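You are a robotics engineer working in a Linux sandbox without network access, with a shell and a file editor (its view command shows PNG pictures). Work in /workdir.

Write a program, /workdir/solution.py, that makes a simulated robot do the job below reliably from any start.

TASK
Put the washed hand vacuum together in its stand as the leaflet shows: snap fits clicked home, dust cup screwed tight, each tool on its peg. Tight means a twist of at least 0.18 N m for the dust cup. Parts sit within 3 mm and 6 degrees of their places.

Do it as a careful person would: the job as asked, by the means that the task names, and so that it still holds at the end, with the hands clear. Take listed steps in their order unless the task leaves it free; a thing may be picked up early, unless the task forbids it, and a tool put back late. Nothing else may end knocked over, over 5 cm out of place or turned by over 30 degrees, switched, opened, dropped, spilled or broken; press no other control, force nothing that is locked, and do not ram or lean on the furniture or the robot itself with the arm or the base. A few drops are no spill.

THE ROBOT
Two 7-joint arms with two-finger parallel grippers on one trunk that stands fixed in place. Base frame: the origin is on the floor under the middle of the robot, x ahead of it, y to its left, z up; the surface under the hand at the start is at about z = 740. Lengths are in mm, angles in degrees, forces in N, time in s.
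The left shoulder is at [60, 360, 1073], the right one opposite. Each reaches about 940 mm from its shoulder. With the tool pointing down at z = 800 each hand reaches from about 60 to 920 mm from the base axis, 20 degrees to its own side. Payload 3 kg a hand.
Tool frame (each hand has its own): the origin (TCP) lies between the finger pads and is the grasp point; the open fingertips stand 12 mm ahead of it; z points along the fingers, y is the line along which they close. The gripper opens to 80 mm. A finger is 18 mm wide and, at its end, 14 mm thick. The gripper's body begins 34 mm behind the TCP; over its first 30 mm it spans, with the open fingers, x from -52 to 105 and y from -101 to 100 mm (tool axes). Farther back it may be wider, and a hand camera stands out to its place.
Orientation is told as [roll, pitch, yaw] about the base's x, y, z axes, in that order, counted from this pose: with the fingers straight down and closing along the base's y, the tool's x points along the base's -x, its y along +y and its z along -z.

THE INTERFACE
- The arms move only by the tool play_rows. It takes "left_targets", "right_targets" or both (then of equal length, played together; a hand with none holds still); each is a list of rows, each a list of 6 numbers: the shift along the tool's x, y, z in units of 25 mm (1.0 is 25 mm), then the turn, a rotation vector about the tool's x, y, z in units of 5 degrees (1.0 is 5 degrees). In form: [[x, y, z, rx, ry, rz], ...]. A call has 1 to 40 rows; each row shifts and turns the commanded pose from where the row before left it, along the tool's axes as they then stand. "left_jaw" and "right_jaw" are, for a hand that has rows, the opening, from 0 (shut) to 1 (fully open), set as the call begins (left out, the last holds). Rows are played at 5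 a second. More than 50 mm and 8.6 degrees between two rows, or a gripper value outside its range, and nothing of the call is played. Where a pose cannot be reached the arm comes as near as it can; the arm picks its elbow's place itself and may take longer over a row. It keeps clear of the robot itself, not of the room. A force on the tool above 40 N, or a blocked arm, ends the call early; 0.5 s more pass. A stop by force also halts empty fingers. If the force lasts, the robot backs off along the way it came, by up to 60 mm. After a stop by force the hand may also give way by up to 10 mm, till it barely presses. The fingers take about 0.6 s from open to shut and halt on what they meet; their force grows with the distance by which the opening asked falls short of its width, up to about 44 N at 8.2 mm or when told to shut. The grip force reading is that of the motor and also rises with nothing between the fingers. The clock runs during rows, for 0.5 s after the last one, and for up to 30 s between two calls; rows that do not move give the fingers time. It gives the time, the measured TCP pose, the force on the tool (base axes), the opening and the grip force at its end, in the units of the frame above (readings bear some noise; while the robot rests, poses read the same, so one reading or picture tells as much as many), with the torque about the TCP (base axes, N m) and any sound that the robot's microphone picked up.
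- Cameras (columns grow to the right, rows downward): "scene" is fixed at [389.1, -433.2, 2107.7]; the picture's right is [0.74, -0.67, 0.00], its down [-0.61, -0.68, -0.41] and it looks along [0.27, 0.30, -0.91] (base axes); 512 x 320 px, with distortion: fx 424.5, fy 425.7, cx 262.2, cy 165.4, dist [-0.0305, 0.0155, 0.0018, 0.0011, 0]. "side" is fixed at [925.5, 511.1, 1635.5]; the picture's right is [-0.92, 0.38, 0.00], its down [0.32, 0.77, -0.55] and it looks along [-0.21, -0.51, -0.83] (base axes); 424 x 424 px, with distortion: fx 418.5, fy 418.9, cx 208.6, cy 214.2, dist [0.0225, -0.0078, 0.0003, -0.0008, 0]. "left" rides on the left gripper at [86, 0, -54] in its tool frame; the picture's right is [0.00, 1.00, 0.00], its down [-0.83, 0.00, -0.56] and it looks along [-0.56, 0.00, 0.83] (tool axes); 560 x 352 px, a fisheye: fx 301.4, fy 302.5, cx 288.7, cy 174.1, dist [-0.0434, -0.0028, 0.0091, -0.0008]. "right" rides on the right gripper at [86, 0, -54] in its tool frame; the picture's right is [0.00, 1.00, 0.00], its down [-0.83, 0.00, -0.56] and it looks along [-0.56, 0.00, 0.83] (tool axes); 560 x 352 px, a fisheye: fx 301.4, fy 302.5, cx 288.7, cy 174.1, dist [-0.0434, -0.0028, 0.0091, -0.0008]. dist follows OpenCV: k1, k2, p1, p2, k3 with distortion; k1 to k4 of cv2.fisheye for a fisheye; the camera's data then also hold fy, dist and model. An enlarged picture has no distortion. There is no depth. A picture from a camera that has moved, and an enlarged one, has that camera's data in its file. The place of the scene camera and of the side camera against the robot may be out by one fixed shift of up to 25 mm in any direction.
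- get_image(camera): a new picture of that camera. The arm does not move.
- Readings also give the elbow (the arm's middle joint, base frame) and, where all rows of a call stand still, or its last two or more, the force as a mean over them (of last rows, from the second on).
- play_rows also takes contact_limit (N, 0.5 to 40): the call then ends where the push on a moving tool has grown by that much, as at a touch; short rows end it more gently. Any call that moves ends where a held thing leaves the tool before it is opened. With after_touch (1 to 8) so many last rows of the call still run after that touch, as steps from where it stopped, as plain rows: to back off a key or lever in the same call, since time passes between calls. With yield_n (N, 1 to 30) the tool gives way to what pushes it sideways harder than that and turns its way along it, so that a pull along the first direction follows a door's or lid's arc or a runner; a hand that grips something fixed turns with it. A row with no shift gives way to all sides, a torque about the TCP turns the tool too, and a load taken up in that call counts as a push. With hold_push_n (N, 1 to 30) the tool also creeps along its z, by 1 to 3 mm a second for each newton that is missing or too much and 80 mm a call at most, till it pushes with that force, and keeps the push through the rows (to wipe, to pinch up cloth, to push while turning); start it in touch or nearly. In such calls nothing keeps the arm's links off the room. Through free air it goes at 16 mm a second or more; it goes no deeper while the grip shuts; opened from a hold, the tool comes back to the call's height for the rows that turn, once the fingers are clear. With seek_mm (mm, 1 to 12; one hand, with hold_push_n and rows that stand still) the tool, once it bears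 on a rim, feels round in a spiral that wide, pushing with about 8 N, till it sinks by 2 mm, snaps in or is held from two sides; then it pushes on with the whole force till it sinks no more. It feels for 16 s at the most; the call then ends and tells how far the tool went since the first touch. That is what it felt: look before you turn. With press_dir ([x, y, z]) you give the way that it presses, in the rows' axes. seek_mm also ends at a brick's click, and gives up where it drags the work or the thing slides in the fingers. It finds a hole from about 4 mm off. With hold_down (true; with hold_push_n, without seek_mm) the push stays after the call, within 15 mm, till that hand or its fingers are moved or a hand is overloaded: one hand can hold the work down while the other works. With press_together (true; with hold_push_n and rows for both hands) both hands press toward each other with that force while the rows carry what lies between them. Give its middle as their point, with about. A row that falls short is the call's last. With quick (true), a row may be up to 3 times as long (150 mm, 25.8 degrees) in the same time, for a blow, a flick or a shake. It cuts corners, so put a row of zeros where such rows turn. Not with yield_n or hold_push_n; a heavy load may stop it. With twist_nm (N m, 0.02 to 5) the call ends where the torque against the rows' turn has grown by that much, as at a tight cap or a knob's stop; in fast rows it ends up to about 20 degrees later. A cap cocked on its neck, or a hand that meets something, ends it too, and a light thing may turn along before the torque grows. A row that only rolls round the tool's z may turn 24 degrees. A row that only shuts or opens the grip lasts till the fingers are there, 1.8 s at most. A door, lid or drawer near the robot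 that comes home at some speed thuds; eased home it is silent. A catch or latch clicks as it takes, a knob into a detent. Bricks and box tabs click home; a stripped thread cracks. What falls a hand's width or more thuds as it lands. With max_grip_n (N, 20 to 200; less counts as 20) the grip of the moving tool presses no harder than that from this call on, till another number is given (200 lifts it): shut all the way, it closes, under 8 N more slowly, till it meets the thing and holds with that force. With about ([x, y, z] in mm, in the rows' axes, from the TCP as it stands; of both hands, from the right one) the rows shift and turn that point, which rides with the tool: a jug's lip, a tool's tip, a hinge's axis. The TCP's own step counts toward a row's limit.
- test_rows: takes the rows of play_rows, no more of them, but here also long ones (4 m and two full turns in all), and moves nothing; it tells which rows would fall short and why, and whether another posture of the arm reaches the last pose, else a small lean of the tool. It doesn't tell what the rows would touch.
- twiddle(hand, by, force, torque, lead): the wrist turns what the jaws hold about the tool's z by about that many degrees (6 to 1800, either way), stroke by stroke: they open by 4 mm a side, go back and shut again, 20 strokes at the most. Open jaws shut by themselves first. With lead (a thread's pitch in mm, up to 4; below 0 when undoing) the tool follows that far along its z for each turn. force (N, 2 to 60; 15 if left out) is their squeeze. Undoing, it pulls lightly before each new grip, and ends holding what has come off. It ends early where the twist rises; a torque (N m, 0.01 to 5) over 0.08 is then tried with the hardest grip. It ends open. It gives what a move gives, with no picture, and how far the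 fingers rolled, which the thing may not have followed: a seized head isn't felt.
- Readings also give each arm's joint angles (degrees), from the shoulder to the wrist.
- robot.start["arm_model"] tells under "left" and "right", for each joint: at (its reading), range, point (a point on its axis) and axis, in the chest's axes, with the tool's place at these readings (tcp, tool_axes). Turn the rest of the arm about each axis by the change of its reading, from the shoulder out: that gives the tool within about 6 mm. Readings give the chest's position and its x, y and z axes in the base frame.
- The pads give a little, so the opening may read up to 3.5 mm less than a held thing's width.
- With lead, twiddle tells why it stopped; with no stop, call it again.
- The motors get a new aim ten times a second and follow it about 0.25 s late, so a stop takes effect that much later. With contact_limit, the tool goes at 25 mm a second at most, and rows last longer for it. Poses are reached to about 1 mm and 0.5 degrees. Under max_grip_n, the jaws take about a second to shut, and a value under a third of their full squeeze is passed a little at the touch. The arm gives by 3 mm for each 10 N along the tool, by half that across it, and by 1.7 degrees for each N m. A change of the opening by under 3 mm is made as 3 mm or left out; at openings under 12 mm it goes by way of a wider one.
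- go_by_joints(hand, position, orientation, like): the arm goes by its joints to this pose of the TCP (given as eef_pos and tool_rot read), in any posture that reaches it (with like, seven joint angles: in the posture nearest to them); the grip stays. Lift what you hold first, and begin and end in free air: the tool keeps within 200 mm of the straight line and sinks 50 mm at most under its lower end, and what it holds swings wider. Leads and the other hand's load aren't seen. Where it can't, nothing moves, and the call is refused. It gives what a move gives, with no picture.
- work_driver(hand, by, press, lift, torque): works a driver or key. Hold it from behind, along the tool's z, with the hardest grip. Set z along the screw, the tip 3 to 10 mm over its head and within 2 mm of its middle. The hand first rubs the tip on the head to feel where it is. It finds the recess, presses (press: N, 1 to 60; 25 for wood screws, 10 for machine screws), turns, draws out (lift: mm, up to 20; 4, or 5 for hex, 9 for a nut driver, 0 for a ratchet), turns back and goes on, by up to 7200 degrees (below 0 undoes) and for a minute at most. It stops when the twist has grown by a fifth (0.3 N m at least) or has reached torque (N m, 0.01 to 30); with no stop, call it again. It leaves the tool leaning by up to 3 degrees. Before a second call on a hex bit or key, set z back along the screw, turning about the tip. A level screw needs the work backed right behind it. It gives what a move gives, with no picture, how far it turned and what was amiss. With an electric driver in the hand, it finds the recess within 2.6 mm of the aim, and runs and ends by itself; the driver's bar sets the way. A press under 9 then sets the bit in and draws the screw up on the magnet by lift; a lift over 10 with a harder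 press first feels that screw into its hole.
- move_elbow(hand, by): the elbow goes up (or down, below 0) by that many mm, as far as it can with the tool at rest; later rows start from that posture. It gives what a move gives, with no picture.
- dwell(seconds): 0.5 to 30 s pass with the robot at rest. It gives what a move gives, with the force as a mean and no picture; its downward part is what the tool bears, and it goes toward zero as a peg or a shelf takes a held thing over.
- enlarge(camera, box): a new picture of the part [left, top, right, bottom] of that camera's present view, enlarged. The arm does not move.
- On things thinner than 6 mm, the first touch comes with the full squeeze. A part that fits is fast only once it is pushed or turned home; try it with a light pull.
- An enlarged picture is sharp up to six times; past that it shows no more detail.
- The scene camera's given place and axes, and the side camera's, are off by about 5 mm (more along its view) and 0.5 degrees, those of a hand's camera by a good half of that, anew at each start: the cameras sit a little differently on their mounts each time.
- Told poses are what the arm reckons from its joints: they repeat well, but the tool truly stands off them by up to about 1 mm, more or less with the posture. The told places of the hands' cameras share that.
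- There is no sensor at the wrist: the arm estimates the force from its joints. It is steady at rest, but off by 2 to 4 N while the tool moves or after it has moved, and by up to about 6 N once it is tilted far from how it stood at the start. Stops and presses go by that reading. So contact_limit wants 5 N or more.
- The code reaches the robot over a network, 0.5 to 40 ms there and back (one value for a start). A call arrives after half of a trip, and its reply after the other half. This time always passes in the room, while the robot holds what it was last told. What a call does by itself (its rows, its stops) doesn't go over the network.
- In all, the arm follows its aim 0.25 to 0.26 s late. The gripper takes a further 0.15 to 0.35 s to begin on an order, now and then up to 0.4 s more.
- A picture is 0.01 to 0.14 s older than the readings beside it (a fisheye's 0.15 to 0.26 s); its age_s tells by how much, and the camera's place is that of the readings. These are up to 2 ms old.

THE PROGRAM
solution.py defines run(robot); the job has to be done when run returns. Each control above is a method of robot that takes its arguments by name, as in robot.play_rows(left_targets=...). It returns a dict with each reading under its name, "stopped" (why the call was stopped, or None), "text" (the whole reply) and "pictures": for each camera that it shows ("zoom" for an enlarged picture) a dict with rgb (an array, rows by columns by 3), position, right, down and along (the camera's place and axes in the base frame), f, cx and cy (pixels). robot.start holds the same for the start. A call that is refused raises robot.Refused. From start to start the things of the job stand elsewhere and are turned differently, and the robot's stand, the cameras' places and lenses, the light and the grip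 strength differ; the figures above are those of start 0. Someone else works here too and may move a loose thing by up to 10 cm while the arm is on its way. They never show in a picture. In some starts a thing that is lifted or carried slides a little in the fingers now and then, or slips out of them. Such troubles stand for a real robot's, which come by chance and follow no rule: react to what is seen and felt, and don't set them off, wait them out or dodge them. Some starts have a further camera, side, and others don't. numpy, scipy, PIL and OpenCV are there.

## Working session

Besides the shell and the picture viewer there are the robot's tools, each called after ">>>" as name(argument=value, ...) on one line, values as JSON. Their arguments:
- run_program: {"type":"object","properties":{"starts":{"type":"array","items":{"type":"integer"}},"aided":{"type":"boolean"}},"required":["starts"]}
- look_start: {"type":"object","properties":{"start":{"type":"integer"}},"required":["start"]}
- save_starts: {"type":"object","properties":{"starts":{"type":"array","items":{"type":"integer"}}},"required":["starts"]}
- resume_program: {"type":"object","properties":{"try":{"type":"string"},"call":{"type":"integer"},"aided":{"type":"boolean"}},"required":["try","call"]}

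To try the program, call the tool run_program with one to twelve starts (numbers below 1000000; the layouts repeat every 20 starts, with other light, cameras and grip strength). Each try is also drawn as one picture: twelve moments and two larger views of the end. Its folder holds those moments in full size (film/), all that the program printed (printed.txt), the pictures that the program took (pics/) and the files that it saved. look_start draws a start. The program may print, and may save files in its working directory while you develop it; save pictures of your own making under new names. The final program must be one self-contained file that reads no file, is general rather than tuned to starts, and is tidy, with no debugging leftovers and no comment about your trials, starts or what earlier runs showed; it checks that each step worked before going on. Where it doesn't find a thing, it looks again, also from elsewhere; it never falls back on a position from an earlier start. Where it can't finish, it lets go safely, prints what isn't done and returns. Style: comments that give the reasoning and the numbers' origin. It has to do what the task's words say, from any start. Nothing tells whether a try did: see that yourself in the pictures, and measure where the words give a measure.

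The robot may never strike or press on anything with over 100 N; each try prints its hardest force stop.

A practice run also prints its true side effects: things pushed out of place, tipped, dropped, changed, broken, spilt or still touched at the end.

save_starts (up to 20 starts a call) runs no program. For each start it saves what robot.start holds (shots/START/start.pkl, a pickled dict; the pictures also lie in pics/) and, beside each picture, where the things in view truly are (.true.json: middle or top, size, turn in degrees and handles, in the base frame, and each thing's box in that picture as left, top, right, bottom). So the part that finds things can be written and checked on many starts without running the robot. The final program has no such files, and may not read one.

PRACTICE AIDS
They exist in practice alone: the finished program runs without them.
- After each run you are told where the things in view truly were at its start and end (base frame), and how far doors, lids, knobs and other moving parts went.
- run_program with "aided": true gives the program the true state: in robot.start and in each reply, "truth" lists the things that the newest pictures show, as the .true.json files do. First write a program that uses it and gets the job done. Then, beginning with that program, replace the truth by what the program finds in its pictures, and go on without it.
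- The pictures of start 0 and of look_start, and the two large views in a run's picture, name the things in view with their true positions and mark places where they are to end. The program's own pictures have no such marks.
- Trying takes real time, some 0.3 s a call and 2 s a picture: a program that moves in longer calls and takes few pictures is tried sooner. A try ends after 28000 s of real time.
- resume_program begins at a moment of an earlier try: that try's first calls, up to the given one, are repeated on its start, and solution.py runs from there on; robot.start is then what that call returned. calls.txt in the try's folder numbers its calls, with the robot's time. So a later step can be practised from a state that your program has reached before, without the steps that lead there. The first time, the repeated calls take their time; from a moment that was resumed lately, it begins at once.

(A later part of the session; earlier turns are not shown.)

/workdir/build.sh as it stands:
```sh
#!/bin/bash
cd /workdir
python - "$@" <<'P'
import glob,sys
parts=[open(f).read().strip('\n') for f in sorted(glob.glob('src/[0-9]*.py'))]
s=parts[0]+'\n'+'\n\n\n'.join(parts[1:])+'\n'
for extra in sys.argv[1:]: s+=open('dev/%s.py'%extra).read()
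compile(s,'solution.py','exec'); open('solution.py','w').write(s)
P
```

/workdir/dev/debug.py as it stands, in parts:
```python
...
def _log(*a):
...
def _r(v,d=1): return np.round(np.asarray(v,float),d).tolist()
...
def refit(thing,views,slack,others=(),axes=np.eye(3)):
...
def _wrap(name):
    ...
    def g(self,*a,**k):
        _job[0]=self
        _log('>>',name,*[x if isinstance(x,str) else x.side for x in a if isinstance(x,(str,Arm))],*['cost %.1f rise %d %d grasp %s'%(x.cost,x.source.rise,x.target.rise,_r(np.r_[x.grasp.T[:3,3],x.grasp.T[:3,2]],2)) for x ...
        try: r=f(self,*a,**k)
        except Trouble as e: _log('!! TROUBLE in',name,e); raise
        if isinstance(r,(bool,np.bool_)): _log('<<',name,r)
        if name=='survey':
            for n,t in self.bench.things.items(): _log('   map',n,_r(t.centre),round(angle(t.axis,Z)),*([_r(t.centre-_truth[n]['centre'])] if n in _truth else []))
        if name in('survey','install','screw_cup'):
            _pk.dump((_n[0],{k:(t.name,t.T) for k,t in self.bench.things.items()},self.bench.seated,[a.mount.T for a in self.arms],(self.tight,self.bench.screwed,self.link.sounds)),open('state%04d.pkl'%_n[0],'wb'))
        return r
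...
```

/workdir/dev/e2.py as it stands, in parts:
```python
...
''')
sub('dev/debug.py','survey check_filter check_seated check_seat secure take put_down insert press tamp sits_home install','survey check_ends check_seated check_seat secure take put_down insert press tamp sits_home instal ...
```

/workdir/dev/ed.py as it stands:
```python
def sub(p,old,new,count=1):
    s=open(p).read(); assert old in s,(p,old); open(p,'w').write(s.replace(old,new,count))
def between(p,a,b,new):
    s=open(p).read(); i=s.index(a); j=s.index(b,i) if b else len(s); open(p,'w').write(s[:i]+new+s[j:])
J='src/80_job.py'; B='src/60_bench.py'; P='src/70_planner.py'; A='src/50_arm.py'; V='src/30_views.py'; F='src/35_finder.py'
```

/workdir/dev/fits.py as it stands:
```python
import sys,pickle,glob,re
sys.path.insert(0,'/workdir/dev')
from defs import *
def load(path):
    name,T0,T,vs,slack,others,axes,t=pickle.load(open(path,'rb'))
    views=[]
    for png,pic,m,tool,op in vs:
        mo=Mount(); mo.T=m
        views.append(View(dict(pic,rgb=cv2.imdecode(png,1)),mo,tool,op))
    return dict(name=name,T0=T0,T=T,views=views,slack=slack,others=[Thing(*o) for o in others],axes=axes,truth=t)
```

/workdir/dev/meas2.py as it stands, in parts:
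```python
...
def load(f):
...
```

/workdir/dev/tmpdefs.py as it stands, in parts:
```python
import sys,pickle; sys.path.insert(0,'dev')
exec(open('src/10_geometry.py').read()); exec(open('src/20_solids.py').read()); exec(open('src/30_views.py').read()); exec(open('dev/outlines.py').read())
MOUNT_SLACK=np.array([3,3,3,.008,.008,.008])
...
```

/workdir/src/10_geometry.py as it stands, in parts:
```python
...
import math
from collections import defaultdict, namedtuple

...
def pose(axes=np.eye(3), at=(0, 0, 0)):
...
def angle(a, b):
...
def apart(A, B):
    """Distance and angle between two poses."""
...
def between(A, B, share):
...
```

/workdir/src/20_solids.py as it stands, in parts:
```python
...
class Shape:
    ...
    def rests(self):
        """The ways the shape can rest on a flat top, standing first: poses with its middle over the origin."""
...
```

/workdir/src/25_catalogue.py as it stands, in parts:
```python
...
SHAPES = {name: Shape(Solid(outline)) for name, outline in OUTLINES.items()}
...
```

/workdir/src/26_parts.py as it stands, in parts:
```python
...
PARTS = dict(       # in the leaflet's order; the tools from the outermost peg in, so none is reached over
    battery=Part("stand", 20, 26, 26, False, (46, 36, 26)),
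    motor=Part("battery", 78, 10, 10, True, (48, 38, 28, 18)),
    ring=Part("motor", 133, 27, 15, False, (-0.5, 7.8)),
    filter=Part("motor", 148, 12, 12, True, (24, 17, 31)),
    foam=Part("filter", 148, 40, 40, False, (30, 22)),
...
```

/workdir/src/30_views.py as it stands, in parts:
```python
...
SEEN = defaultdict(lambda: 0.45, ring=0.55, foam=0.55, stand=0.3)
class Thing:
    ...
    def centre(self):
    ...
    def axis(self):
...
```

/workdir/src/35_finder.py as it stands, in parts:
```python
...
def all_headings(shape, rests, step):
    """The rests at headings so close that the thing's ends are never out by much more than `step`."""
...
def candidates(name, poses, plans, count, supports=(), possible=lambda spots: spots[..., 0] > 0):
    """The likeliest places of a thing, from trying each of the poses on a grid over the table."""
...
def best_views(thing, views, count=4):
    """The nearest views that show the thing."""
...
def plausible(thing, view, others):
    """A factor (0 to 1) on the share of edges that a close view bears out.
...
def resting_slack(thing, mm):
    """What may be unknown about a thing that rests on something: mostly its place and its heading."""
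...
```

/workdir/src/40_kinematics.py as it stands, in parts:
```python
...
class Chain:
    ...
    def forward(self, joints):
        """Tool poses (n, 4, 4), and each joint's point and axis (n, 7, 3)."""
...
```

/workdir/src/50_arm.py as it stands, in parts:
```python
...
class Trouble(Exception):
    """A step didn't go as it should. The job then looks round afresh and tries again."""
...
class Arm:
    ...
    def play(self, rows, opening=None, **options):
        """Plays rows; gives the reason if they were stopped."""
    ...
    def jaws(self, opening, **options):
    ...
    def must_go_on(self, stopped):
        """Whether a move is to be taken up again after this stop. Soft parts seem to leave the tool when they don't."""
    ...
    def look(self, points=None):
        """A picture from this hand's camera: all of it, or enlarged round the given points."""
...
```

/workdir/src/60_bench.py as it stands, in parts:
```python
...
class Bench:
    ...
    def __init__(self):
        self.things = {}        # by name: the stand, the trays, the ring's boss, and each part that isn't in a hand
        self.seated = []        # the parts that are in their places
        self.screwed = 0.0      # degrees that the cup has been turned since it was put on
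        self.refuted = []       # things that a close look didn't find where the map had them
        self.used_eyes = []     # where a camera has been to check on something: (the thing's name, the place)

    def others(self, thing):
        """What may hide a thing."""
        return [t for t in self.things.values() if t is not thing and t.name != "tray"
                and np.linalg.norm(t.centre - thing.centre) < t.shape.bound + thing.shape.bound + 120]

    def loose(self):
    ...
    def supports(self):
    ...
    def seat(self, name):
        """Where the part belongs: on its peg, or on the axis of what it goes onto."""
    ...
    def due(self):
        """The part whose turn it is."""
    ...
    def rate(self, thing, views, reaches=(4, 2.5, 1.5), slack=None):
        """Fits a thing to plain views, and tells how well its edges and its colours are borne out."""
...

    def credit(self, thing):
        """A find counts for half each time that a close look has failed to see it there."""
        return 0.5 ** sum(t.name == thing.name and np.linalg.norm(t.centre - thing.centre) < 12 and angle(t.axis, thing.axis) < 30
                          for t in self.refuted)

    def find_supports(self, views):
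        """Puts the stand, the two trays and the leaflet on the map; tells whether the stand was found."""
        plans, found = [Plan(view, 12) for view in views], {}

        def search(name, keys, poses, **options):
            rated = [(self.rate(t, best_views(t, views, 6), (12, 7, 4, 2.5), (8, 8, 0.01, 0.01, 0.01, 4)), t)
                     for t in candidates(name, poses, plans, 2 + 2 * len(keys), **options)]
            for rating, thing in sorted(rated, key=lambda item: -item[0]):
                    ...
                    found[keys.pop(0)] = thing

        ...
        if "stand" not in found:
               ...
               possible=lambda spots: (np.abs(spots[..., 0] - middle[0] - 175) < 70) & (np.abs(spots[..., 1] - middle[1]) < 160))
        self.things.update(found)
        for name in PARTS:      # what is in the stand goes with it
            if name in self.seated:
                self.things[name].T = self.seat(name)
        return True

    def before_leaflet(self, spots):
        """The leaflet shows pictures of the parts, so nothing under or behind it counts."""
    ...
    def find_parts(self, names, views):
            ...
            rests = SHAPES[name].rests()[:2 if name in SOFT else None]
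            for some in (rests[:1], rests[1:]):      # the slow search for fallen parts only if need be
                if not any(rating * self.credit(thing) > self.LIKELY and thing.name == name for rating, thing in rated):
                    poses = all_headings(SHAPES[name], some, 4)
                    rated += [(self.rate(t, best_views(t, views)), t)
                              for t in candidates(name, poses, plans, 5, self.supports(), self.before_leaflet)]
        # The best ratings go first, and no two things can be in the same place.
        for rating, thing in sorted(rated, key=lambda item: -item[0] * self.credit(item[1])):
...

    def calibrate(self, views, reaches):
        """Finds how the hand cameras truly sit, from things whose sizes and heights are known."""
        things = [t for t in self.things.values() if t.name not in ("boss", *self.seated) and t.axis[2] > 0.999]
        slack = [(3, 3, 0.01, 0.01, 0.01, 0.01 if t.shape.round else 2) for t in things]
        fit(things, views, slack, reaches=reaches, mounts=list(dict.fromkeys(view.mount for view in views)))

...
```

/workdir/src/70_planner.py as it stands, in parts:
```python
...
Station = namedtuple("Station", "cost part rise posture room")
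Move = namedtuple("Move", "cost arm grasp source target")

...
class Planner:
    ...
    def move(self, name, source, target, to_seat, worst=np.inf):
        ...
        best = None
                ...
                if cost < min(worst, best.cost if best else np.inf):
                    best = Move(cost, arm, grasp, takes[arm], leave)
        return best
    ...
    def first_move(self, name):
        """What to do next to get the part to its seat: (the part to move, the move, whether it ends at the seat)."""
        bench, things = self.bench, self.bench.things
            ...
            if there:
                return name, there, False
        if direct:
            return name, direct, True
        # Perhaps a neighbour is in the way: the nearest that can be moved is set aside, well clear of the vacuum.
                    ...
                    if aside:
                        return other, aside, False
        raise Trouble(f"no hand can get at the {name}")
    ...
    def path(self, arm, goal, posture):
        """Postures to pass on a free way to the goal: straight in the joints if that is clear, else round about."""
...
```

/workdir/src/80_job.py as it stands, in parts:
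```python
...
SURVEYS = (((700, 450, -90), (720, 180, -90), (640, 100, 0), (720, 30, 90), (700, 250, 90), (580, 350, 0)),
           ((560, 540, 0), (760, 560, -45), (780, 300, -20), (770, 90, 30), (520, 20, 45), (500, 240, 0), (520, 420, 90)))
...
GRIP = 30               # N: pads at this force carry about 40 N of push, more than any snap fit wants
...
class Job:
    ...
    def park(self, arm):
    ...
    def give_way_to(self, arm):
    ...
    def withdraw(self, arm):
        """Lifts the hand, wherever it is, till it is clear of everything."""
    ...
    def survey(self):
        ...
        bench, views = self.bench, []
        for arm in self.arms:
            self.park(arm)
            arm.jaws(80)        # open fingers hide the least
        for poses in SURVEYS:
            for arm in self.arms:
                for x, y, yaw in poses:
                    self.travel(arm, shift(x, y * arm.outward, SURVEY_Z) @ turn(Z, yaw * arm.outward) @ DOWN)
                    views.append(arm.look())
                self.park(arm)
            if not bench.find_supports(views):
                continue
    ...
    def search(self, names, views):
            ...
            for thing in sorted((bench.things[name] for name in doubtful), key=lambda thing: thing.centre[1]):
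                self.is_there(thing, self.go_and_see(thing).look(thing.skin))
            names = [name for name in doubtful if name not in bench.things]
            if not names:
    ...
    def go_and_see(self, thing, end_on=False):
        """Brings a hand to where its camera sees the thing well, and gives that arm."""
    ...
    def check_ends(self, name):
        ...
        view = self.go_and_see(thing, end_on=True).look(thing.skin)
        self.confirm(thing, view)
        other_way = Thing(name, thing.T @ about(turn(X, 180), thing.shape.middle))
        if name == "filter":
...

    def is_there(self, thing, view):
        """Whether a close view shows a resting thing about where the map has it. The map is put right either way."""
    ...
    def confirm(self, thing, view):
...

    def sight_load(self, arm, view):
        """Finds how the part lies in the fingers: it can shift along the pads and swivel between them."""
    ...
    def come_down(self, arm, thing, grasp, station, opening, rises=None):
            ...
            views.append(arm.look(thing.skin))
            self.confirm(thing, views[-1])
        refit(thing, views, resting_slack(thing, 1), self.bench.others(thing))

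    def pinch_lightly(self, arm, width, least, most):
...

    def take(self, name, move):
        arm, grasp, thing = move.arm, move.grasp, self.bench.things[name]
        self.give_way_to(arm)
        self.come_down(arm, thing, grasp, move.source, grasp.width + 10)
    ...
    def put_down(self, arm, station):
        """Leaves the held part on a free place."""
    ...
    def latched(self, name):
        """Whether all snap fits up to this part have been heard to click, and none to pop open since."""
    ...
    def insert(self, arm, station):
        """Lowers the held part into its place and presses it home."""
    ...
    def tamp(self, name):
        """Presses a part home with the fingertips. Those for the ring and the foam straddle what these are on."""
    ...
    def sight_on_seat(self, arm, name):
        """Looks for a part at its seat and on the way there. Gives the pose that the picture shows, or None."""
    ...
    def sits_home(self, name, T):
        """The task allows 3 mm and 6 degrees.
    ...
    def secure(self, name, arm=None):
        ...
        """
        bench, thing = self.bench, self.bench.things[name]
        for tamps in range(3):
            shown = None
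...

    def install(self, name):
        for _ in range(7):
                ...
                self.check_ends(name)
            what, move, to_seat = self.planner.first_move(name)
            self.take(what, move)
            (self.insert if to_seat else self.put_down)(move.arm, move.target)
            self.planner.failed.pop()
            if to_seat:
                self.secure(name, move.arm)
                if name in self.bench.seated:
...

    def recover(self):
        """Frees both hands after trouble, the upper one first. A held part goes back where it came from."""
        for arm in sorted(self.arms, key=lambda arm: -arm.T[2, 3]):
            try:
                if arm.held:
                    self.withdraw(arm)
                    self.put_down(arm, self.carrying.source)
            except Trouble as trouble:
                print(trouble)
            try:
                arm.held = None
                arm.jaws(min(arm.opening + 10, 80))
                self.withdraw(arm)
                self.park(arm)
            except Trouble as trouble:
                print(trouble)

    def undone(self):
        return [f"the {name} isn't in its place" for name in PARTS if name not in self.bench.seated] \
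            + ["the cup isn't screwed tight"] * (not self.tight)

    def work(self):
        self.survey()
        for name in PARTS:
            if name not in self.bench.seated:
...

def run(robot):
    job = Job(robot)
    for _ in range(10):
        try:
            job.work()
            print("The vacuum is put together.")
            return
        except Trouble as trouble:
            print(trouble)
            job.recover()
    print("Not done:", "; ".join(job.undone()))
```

```bash
cd /workdir && python - <<'E'
import sys; sys.path.insert(0,'dev')
from ed import *
# bench
sub(B,'''        self.used_eyes = []     # where a camera has been to check on something: (the thing's name, the place)
''','''        self.used_eyes = []     # where a camera has been to check on something: (the thing's name, the place)
        self.lost = {}          # by name: where a part was when it left the fingers unasked
''')
sub(B,'''if t is not thing and t.name != "tray"''','''if t.name not in (thing.name, "tray")''')
between(B,'    def credit','    def find_supports','''    def credit(self, thing):
        """A find counts for half each time that a close look has failed to see it there, or if it is far from where the part fell."""
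        doubts = sum(t.name == thing.name and np.linalg.norm(t.centre - thing.centre) < 12 and angle(t.axis, thing.axis) < 30
                     for t in self.refuted)
        return 0.5 ** (doubts + (not self.near_loss(thing.name, thing.centre)))

    def near_loss(self, name, spots):
        return np.linalg.norm((spots - self.lost.get(name, spots))[..., :2], axis=-1) < 200

''')
sub(B,'''        self.things.update(found)
        for name in PARTS:      # what is in the stand goes with it
            if name in self.seated:
                self.things[name].T = self.seat(name)
        return True
''','''        # Close looks have placed the stand better than these views can, unless it has moved since.
        if self.seated and max(apart(found["stand"].T, self.things["stand"].T)) < 4:
            del found["stand"]
        self.things.update(found)
        for name in PARTS:      # what is in the stand goes with it
            if name in self.seated and "stand" in found:
                self.things[name].T = self.seat(name)
        return True
''')
sub(B,'''            for some in (rests[:1], rests[1:]):      # the slow search for fallen parts only if need be
                if not any(rating * self.credit(thing) > self.LIKELY and thing.name == name for rating, thing in rated):
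                    poses = all_headings(SHAPES[name], some, 4)
                    rated += [(self.rate(t, best_views(t, views)), t)
                              for t in candidates(name, poses, plans, 5, self.supports(), self.before_leaflet)]
''','''            count = 5 + sum(t.name == name for t in self.refuted)
            # The slow search for fallen parts, and that far from where a part fell, are made only if need be.
            for near, some in itertools.product((True, False), (rests[:1], rests[1:])):
                if not any(rating * self.credit(thing) > self.LIKELY and thing.name == name for rating, thing in rated):
                    finds = candidates(name, all_headings(SHAPES[name], some, 4), plans, count, self.supports(),
                                       lambda spots: self.before_leaflet(spots) & (self.near_loss(name, spots) == near))
                    rated += [(self.rate(t, best_views(t, views)), t) for t in finds]
''')
sub(B,'''        things = [t for t in self.things.values() if t.name not in ("boss", *self.seated) and t.axis[2] > 0.999]
''','''        settled = ("boss", "stand", *self.seated) if self.seated else ("boss",)
        things = [t for t in self.things.values() if t.name not in settled and t.axis[2] > 0.999]
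''')
# planner
sub(P,'Move = namedtuple("Move", "cost arm grasp source target")','Move = namedtuple("Move", "cost name to_seat arm grasp source target")')
sub(P,'best = Move(cost, arm, grasp, takes[arm], leave)','best = Move(cost, name, to_seat, arm, grasp, takes[arm], leave)')
sub(P,'''"""What to do next to get the part to its seat: (the part to move, the move, whether it ends at the seat)."""''','''"""The next move on a part's way to its seat."""''')
sub(P,'return name, there, False','return there')
sub(P,'return name, direct, True','return direct')
sub(P,'return other, aside, False','return aside')
# job
sub(J,'''            for arm in self.arms:
                for x, y, yaw in poses:
''','''            for arm in self.arms:
                self.give_way_to(arm)
                arm.jaws(80)        # open fingers hide the least
                for x, y, yaw in poses:
''')
sub(J,'''        for arm in self.arms:
            self.park(arm)
            arm.jaws(80)        # open fingers hide the least
        for poses in SURVEYS:
''','''        for poses in SURVEYS:
''')
sub(J,'''                    views.append(arm.look())
                self.park(arm)
''','''                    views.append(arm.look())
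''')
sub(J,'''                self.is_there(thing, self.go_and_see(thing).look(thing.skin))
''','''                try:
                    # Chance edges can pass for a lying part from one side, but hardly from two.
                    close = []
                    for _ in range(1 if thing.axis[2] > 0.99 else 2):
                        close.append(self.go_and_see(thing).look(thing.skin))
                        self.confirm(thing, close)
                except Trouble:
                    bench.refute(thing)
''')
between(J,'    def is_there','    def sight_load','''    def confirm(self, thing, views):
        """Makes sure that close views show a resting thing about where the map has it, and puts the map right."""
        bench, seen = self.bench, copy.copy(thing)
        share = refit(seen, views, resting_slack(thing, 1), bench.others(thing))
        if thing.name not in bench.seated:      # nothing else can have taken the place of a seated part
            share *= max(plausible(seen, view, bench.others(thing)) for view in views)
        if share < SEEN[thing.name]:
            bench.refute(thing)
            raise Trouble(f"the {thing.name} isn't where it was")
        thing.T = seen.T

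''')
sub(J,'        self.confirm(thing, view)\n','        self.confirm(thing, [view])\n')
sub(J,'''            self.confirm(thing, views[-1])
        refit(thing, views, resting_slack(thing, 1), self.bench.others(thing))
''','''            self.confirm(thing, views[-1:])
        self.confirm(thing, views)
''')
sub(B,'''    def near_loss(self''','''    def refute(self, thing):
        if thing.name in self.loose():
            self.refuted.append(self.things.pop(thing.name))

    def near_loss(self''')
sub(J,'''    def take(self, name, move):
        arm, grasp, thing = move.arm, move.grasp, self.bench.things[name]
''','''    def take(self, move):
        name, arm, grasp, thing = move.name, move.arm, move.grasp, self.bench.things[move.name]
''')
sub(J,'''            what, move, to_seat = self.planner.first_move(name)
            self.take(what, move)
            (self.insert if to_seat else self.put_down)(move.arm, move.target)
            self.planner.failed.pop()
            if to_seat:
''','''            move = self.planner.first_move(name)
            self.take(move)
            (self.insert if move.to_seat else self.put_down)(move.arm, move.target)
            self.planner.failed.pop()
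            if move.to_seat:
''')
between(J,'        bench, thing = self.bench, self.bench.things[name]\n        for tamps','    def install','''        bench, thing, home = self.bench, self.bench.things[name], False
        for tamps in range(3):
            shown = None
            for second in (False, True):
                T = self.sight_on_seat(arm if arm and not second else self.go_and_see(thing), name)
                shown = shown if T is None else T
                if T is not None and self.sits_home(name, T):
                    break
            if shown is None:
                break
            thing.T = shown
            # A tamp is harder than any snap fit wants, so after one the picture is proof enough.
            home = self.sits_home(name, shown) and (self.latched(name) or not PARTS[name].snaps or name in self.tamped)
            if home or tamps == 2:
                break
            arm = self.tamp(name)
        # A part that has clicked home or is screwed tight is never taken up again: the whole vacuum would come along.
        if not home and (self.latched(name) if PARTS[name].snaps else name == "cup" and self.tight):
            print(f"The {name} is fast, though the pictures don't show it in its place.")
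            thing.T, home = bench.seat(name), True
        if home:
            thing.T = pose(bench.seat(name)[:3, :3], (*thing.centre[:2], bench.seat(name)[2, 3]))
            bench.seated.append(name)
        elif shown is None:
            del bench.things[name]

''')
between(J,'    def recover','    def undone','''    def recover(self):
        """Frees both hands after trouble, the upper one first."""
        move = self.carrying
        if move:
            self.bench.lost[move.name] = move.arm.T[:3, 3]
        for arm in sorted(self.arms, key=lambda arm: -arm.T[2, 3]):
            try:
                # A held part goes back where it came from, unless it is so far on that it would pull the others off.
                if arm.held and apart(arm.load.T, self.bench.seat(arm.held))[0] > PARTS[arm.held].snug - 3:
                    self.withdraw(arm)
                    self.put_down(arm, move.source)
                    del self.bench.lost[move.name]
            except Trouble as trouble:
                print(trouble)
            try:
                arm.held = None
                arm.jaws(min(arm.opening + 10, 80))
                self.withdraw(arm)
                self.park(arm)
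            except Trouble as trouble:
                print(trouble)
        self.carrying = None

''')
between(J,'def run(robot):',None,'''def run(robot):
    job, setbacks = Job(robot), Counter()
    while max(setbacks.values(), default=0) < 7:        # so many tries for each part
        try:
            job.work()
            print("The vacuum is put together.")
            return
        except Trouble as trouble:
            print(trouble)
            setbacks[job.bench.due()] += 1
            job.recover()
    print("Not done:", "; ".join(job.undone()))
''')
sub('src/10_geometry.py','from collections import defaultdict, namedtuple','from collections import Counter, defaultdict, namedtuple')
sub('dev/debug.py',"['cost %.1f rise %d %d grasp %s'%(x.cost,","['%s cost %.1f rise %d %d grasp %s'%(x.name,x.cost,")
E
cat > dev/chaos.py <<'E'

# ---- chaos: drop each part once ----
_rng=[None]; _dropped=set()
def _drop(arm):
    arm.jaws(arm.opening+_rng[0].uniform(3.2,6)); arm.play([Arm.STILL]*4); arm.jaws(0,max_grip_n=GRIP)
    _log('## CHAOS drop',arm.held,_r(arm.T[:3,3])); _dropped.add(arm.held)
    arm.must_go_on('left the tool')
_reach=Arm.reach; _hop=Arm.hop; _plan={}
def _mode(arm):
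    if _rng[0] is None: _rng[0]=np.random.default_rng(int(abs(arm.link.robot.start['left_eef_pos'][0])*10+abs(arm.link.robot.start['right_eef_pos'][1])*1000)+CHAOS_SEED)
    if arm.held not in _plan: _plan[arm.held]='none' if _rng[0].random()>CHAOS_P or arm.held not in CHAOS_PARTS else 'lift' if _rng[0].random()<0.75 else 'carry'
    return None if arm.held in _dropped else _plan[arm.held]
def _creach(self,goal,**o):
    if self.held and _mode(self)=='lift' and goal[2,3]-self.aim[2,3]>60 and not o:
        _reach(self,between(self.aim,goal,_rng[0].uniform(0.5,1))); _drop(self)
    return _reach(self,goal,**o)
def _chop(self,goal,posture):
    if self.held and _mode(self)=='carry':
        j=self.joints+(posture-self.joints)*_rng[0].uniform(0.3,1); _hop(self,self.chain.forward(j[None])[0][0],j); _drop(self)
    return _hop(self,goal,posture)
Arm.reach=_creach; Arm.hop=_chop
CHAOS_SEED=0; CHAOS_P=0.6; CHAOS_PARTS=list(PARTS)
E
./build.sh debug chaos; grep -n "is_there" src/*
```

```text
(no output)
```

>>> run_program(starts=[15,16,18,19], aided=true)

```text
start 15: the program ran to its end; ended at 2040 s after 1152 calls; force stops 0; side effects: vac motor on the floor; picture: runs/035_start15/film.png
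truly, at the start (base frame, mm): battery pack middle [774.0, 432.0, 780.0], turned -81.0 degrees; sealing ring middle [706.0, 320.0, 760.0], turned -81.0 degrees; foam sleeve middle [648.0, 450.0, 764.0], turned -170.0 degrees; mesh strainer middle [582.0, 396.0, 768.0], turned 59.0 degrees; extension tube middle [642.0, -180.0, 796.0], turned 55.0 degrees; crevice nozzle middle [685.0, -236.0, 788.0], turned 140.0 degrees; dusting brush middle [595.0, -311.0, 772.0], turned -179.0 degrees; mattress nozzle middle [600.0, -254.0, 775.0], turned 118.0 degrees; motor unit middle [713.0, 389.0, 770.0], turned -52.0 degrees; pleated filter middle [797.0, 373.0, 758.0], turned 172.0 degrees; dust cup middle [784.0, -177.0, 782.0], turned -84.0 degrees; nose cone middle [799.0, -249.0, 765.0], turned -148.0 degrees; vacuum parts tray middle [698.0, 369.0, 751.0], turned -81.0 degrees
truly, at the end (base frame, mm): battery pack middle [729.0, 165.0, 794.0], turned -108.0 degrees; sealing ring middle [710.0, 325.0, 759.0], turned -68.0 degrees; foam sleeve middle [648.0, 450.0, 764.0], turned -170.0 degrees; mesh strainer middle [582.0, 396.0, 768.0], turned 59.0 degrees; extension tube middle [642.0, -180.0, 796.0], turned 55.0 degrees; crevice nozzle middle [685.0, -236.0, 788.0], turned 140.0 degrees; dusting brush middle [595.0, -311.0, 772.0], turned -179.0 degrees; mattress nozzle middle [600.0, -254.0, 775.0], turned 118.0 degrees; motor unit middle [1205.0, 1026.0, 25.0], turned -128.0 degrees; pleated filter middle [796.0, 376.0, 759.0], turned 104.0 degrees; dust cup middle [784.0, -177.0, 782.0], turned -84.0 degrees; nose cone middle [799.0, -249.0, 765.0], turned -148.0 degrees; vacuum parts tray middle [698.0, 369.0, 751.0], turned -81.0 degrees
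the battery slipped out of the fingers
the motor slipped out of the fingers
the motor isn't to be seen
the motor isn't to be seen
the motor isn't to be seen
the motor isn't to be seen
the motor isn't to be seen
the motor isn't to be seen
Not done: the motor isn't in its place; the ring isn't in its place; the filter isn't in its place; the foam isn't in its place; the strainer isn't in its place; the cup isn't in its place; the cone isn't in its place; the mattress isn't in its place; the brush isn't in its place; the crevice isn't in its place; the tube isn't in its place; the cup isn't screwed tight

start 16: the program ran to its end; ended at 1869 s after 1109 calls; force stops 0; side effects: none; picture: runs/035_start16/film.png
truly, at the start (base frame, mm): battery pack middle [742.0, 368.0, 780.0], turned 175.0 degrees; sealing ring middle [630.0, 279.0, 760.0], turned -96.0 degrees; foam sleeve middle [573.0, 344.0, 764.0], turned -70.0 degrees; mesh strainer middle [541.0, 411.0, 768.0], turned 76.0 degrees; extension tube middle [621.0, -229.0, 796.0], turned -166.0 degrees; crevice nozzle middle [801.0, -174.0, 782.0], turned 137.0 degrees; dusting brush middle [620.0, -333.0, 772.0], turned 64.0 degrees; mattress nozzle middle [555.0, -237.0, 775.0], turned -56.0 degrees; motor unit middle [675.0, 382.0, 770.0], turned -28.0 degrees; pleated filter middle [736.0, 244.0, 758.0], turned -79.0 degrees; dust cup middle [722.0, -257.0, 770.0], turned -124.0 degrees; nose cone middle [696.0, -355.0, 765.0], turned 125.0 degrees; vacuum stand middle [678.0, 20.0, 763.0], turned -90.0 degrees; nozzle tray middle [652.0, -280.0, 745.0], turned -91.0 degrees; vacuum parts tray middle [635.0, 329.0, 751.0], turned -96.0 degrees; vacuum leaflet middle [944.0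, 52.0, 873.0], turned -87.0 degrees
truly, at the end (base frame, mm): battery pack middle [679.0, 115.0, 794.0], turned 144.0 degrees; sealing ring middle [678.0, 116.0, 876.0], turned -126.0 degrees; foam sleeve middle [679.0, 115.0, 906.0], turned -103.0 degrees; mesh strainer middle [679.0, 115.0, 911.0], turned 46.0 degrees; extension tube middle [678.0, 45.0, 810.0], turned -92.0 degrees; crevice nozzle middle [678.0, 0.0, 802.0], turned -90.0 degrees; dusting brush middle [678.0, -45.0, 786.0], turned 134.0 degrees; mattress nozzle middle [678.0, -90.0, 789.0], turned -90.0 degrees; motor unit middle [679.0, 115.0, 859.0], turned 161.0 degrees; pleated filter middle [679.0, 115.0, 908.0], turned 81.0 degrees; dust cup middle [679.0, 115.0, 914.0], turned -91.0 degrees; nose cone middle [679.0, 115.0, 960.0], turned 170.0 degrees; vacuum parts tray middle [635.0, 329.0, 751.0], turned -96.0 degrees; nozzle tray middle [652.0, -280.0, 745.0], turned -91.0 degrees
the motor isn't where it was
the motor slipped out of the fingers
the ring slipped out of the fingers
the mattress slipped out of the fingers
the brush isn't where it was
the brush slipped out of the fingers
The vacuum is put together.

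start 18: the program ran to its end; ended at 2028 s after 1242 calls; force stops 0; side effects: vac foam on the floor; picture: runs/035_start18/film.png
truly, at the start (base frame, mm): battery pack middle [798.0, 293.0, 780.0], turned -98.0 degrees; sealing ring middle [700.0, 205.0, 760.0], turned -98.0 degrees; foam sleeve middle [629.0, 280.0, 764.0], turned 157.0 degrees; mesh strainer middle [616.0, 217.0, 768.0], turned -98.0 degrees; extension tube middle [720.0, -250.0, 796.0], turned 93.0 degrees; crevice nozzle middle [582.0, -231.0, 782.0], turned 22.0 degrees; dusting brush middle [672.0, -420.0, 772.0], turned -74.0 degrees; mattress nozzle middle [635.0, -328.0, 775.0], turned -10.0 degrees; motor unit middle [717.0, 330.0, 770.0], turned 4.0 degrees; pleated filter middle [817.0, 200.0, 758.0], turned 69.0 degrees; dust cup middle [800.0, -270.0, 770.0], turned 88.0 degrees; nose cone middle [813.0, -416.0, 765.0], turned -20.0 degrees; vacuum stand middle [728.0, -30.0, 763.0], turned -90.0 degrees; nozzle tray middle [728.0, -342.0, 745.0], turned -90.0 degrees; vacuum parts tray middle [707.0, 255.0, 751.0], turned -98.0 degrees; vacuum leaflet middle [984.0, -30.0, 873.0], turned -91.0 degrees
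truly, at the end (base frame, mm): battery pack middle [727.0, 65.0, 794.0], turned -129.0 degrees; sealing ring middle [727.0, 66.0, 876.0], turned -113.0 degrees; foam sleeve middle [371.0, 177.0, 16.0], turned 105.0 degrees; mesh strainer middle [616.0, 217.0, 768.0], turned -98.0 degrees; extension tube middle [720.0, -250.0, 796.0], turned 93.0 degrees; crevice nozzle middle [582.0, -231.0, 782.0], turned 22.0 degrees; dusting brush middle [672.0, -420.0, 772.0], turned -74.0 degrees; mattress nozzle middle [635.0, -328.0, 775.0], turned -10.0 degrees; motor unit middle [727.0, 65.0, 859.0], turned 127.0 degrees; pleated filter middle [727.0, 65.0, 908.0], turned 134.0 degrees; dust cup middle [800.0, -270.0, 770.0], turned 88.0 degrees; nose cone middle [813.0, -416.0, 765.0], turned -20.0 degrees; nozzle tray middle [728.0, -342.0, 745.0], turned -90.0 degrees
the battery slipped out of the fingers
the filter slipped out of the fingers
the foam slipped out of the fingers
the foam isn't to be seen
the foam isn't to be seen
the foam isn't to be seen
the foam isn't to be seen
the foam isn't to be seen
the foam isn't to be seen
Not done: the foam isn't in its place; the strainer isn't in its place; the cup isn't in its place; the cone isn't in its place; the mattress isn't in its place; the brush isn't in its place; the crevice isn't in its place; the tube isn't in its place; the cup isn't screwed tight

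start 19: the program ran to its end; ended at 2303 s after 1445 calls; force stops 0; side effects: none; picture: runs/035_start19/film.png
truly, at the start (base frame, mm): battery pack middle [788.0, 380.0, 780.0], turned 0.0 degrees; sealing ring middle [703.0, 270.0, 760.0], turned -90.0 degrees; foam sleeve middle [640.0, 408.0, 764.0], turned 8.0 degrees; mesh strainer middle [630.0, 313.0, 768.0], turned 103.0 degrees; extension tube middle [674.0, -290.0, 796.0], turned -120.0 degrees; crevice nozzle middle [731.0, -273.0, 788.0], turned -134.0 degrees; dusting brush middle [625.0, -367.0, 772.0], turned 15.0 degrees; mattress nozzle middle [613.0, -302.0, 775.0], turned -121.0 degrees; motor unit middle [714.0, 370.0, 770.0], turned 108.0 degrees; pleated filter middle [773.0, 278.0, 758.0], turned 163.0 degrees; dust cup middle [674.0, -203.0, 770.0], turned -68.0 degrees; nose cone middle [787.0, -335.0, 765.0], turned -94.0 degrees; vacuum stand middle [728.0, 20.0, 763.0], turned -90.0 degrees; vacuum parts tray middle [703.0, 320.0, 751.0], turned -90.0 degrees; nozzle tray middle [705.0, -280.0, 745.0], turned -94.0 degrees
truly, at the end (base frame, mm): battery pack middle [728.0, 115.0, 794.0], turned -82.0 degrees; sealing ring middle [728.0, 115.0, 876.0], turned -172.0 degrees; foam sleeve middle [728.0, 115.0, 906.0], turned -58.0 degrees; mesh strainer middle [728.0, 115.0, 911.0], turned 36.0 degrees; extension tube middle [674.0, -290.0, 796.0], turned -120.0 degrees; crevice nozzle middle [736.0, -277.0, 788.0], turned -134.0 degrees; dusting brush middle [602.0, -51.0, 766.0], turned 44.0 degrees; mattress nozzle middle [578.0, -412.0, 752.0], turned -165.0 degrees; motor unit middle [728.0, 115.0, 859.0], turned -32.0 degrees; pleated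 filter middle [728.0, 115.0, 908.0], turned 15.0 degrees; dust cup middle [728.0, 115.0, 914.0], turned -106.0 degrees; nose cone middle [728.0, 115.0, 960.0], turned 28.0 degrees; vacuum parts tray middle [703.0, 320.0, 751.0], turned -90.0 degrees; nozzle tray middle [705.0, -280.0, 745.0], turned -94.0 degrees
the motor isn't where it was
the motor slipped out of the fingers
the ring slipped out of the fingers
the filter slipped out of the fingers
the cup slipped out of the fingers
the cup slipped out of the fingers
the cone slipped out of the fingers
the mattress slipped out of the fingers
no hand can get at the mattress
no hand can get at the mattress
no hand can get at the mattress
no hand can get at the mattress
no hand can get at the mattress
no hand can get at the mattress
Not done: the mattress isn't in its place; the brush isn't in its place; the crevice isn't in its place; the tube isn't in its place
```

```bash
cd /workdir; ls runs/035_start19/*.pkl | grep state | tail -4; grep "map mattress\|map brush\|map.*tray\|map stand" runs/035_start19/log.txt | tail -5; grep "fit.*mattress" runs/035_start19/log.txt | tail -4 | cut -c1-200; cat dev/rv.py dev/v1.py; grep -h "CHAOS" runs/035*/log.txt
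```

```text
runs/035_start19/state1250.pkl
runs/035_start19/state1313.pkl
runs/035_start19/state1376.pkl
runs/035_start19/state1439.pkl
   map stand [726.6, 18.3, 763.8] 0 [-1.4, -1.7, 0.8]
   map first tray [704.5, -279.9, 745.0] 0
   map second tray [702.8, 321.7, 745.0] 0
   map mattress [576.3, -412.0, 751.6] 99 [-1.7, 0.0, -0.4]
   map brush [601.1, -51.2, 765.5] 0 [-0.9, -0.2, -0.5]
   fit 163 mattress share 0.76 at [612.8, -301.3, 776.3] tilt 0.1 moved [1.0, 0.1, 0.1] 0.3 deg | truth [613.0, -302.0, 775.0] 0 err [-0.2, 0.7, 1.3]
   fit 164 mattress share 0.72 at [612.2, -301.4, 776.4] tilt 0.1 moved [-0.6, -0.1, 0.1] 0.0 deg | truth [613.0, -302.0, 775.0] 0 err [-0.8, 0.6, 1.4]
   fit 165 mattress share 0.69 at [612.5, -301.4, 776.4] tilt 0.1 moved [0.4, 0.0, -0.0] 0.1 deg | truth [613.0, -302.0, 775.0] 0 err [-0.5, 0.6, 1.4]
import sys,json; sys.path.insert(0,'/workdir/dev')
from fits import *
def rounds(run):
    """plain views of a run, grouped into survey rounds"""
    fs=sorted((f for f in glob.glob(f'runs/{run}/pics/*.png') if re.search(r'_(left|right)\.png',f)),key=lambda f:int(f.split('/')[-1].split('_')[0]))
    st={s:json.load(open(f'runs/{run}/pics/000_{s}.json')) if glob.glob(f'runs/{run}/pics/000_{s}.json') else None for s in('left','right')}
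    fs=[f for f in fs if '/000_' not in f]; out=[]; last='right'
    for f in fs:
        side='left' if '_left' in f else 'right'
        if side=='left' and last=='right': out.append([])
        out[-1].append(f); last=side
    return out
CAM=pose(np.array([[0,1,0],[-.83,0,-.56],[-.56,0,.83]]).T,(86,0,-54))
def views_of(files,mounts):
    vs=[]
    for f in files:
        p=json.load(open(f[:-4]+'.json')); p['rgb']=cv2.imread(f)[...,::-1].copy()
        v=View(p,mounts['_right' in f],np.eye(4),80); v.tool=v.told@inverse(CAM); vs.append(v)
    return vs
def state(run,n):
    n,things,seated,ms,t=pickle.load(open(f'runs/{run}/state{n:04d}.pkl','rb'))
    B=Bench(); B.things={k:Thing(*v) for k,v in things.items()}; B.seated=list(seated); B.screwed=t[1]
    M=[Mount(),Mount()]
    for m,T in zip(M,ms): m.T=T
    return B,M
exec(open('dev/p1.py').read().split("if __name__")[0])
link,arms,B,P=world(100)
n,things,seated,mounts,tight=pickle.load(open('runs/031_start0/state0503.pkl','rb'))
B.things={k:Thing(*v) for k,v in things.items()}; B.seated=seated
for k,t in B.things.items(): print(k,t.centre.round(),round(angle(t.axis,Z)))
for n in seated:
    try: a,T,q=P.viewpoint(B.things[n]); print(n,a.side,T[:3,3].round(),round(heading(T[:3,0])))
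    except Trouble as e: print(e)
## CHAOS drop motor [722.5, 344.6, 907.5]
## CHAOS drop motor [676.6, 358.3, 860.5]
## CHAOS drop ring [630.5, 279.6, 893.2]
## CHAOS drop mattress [556.9, -236.8, 900.7]
## CHAOS drop brush [678.5, -328.5, 916.1]
## CHAOS drop battery [798.2, 293.6, 903.0]
## CHAOS drop filter [820.7, 205.4, 851.1]
## CHAOS drop foam [682.9, 195.9, 942.8]
## CHAOS drop motor [691.2, 374.8, 852.1]
## CHAOS drop ring [703.0, 270.9, 872.0]
## CHAOS drop filter [766.5, 280.0, 958.8]
## CHAOS drop cup [663.9, -217.9, 864.2]
## CHAOS drop cone [784.9, -334.8, 891.9]
## CHAOS drop mattress [613.0, -301.6, 925.6]
```

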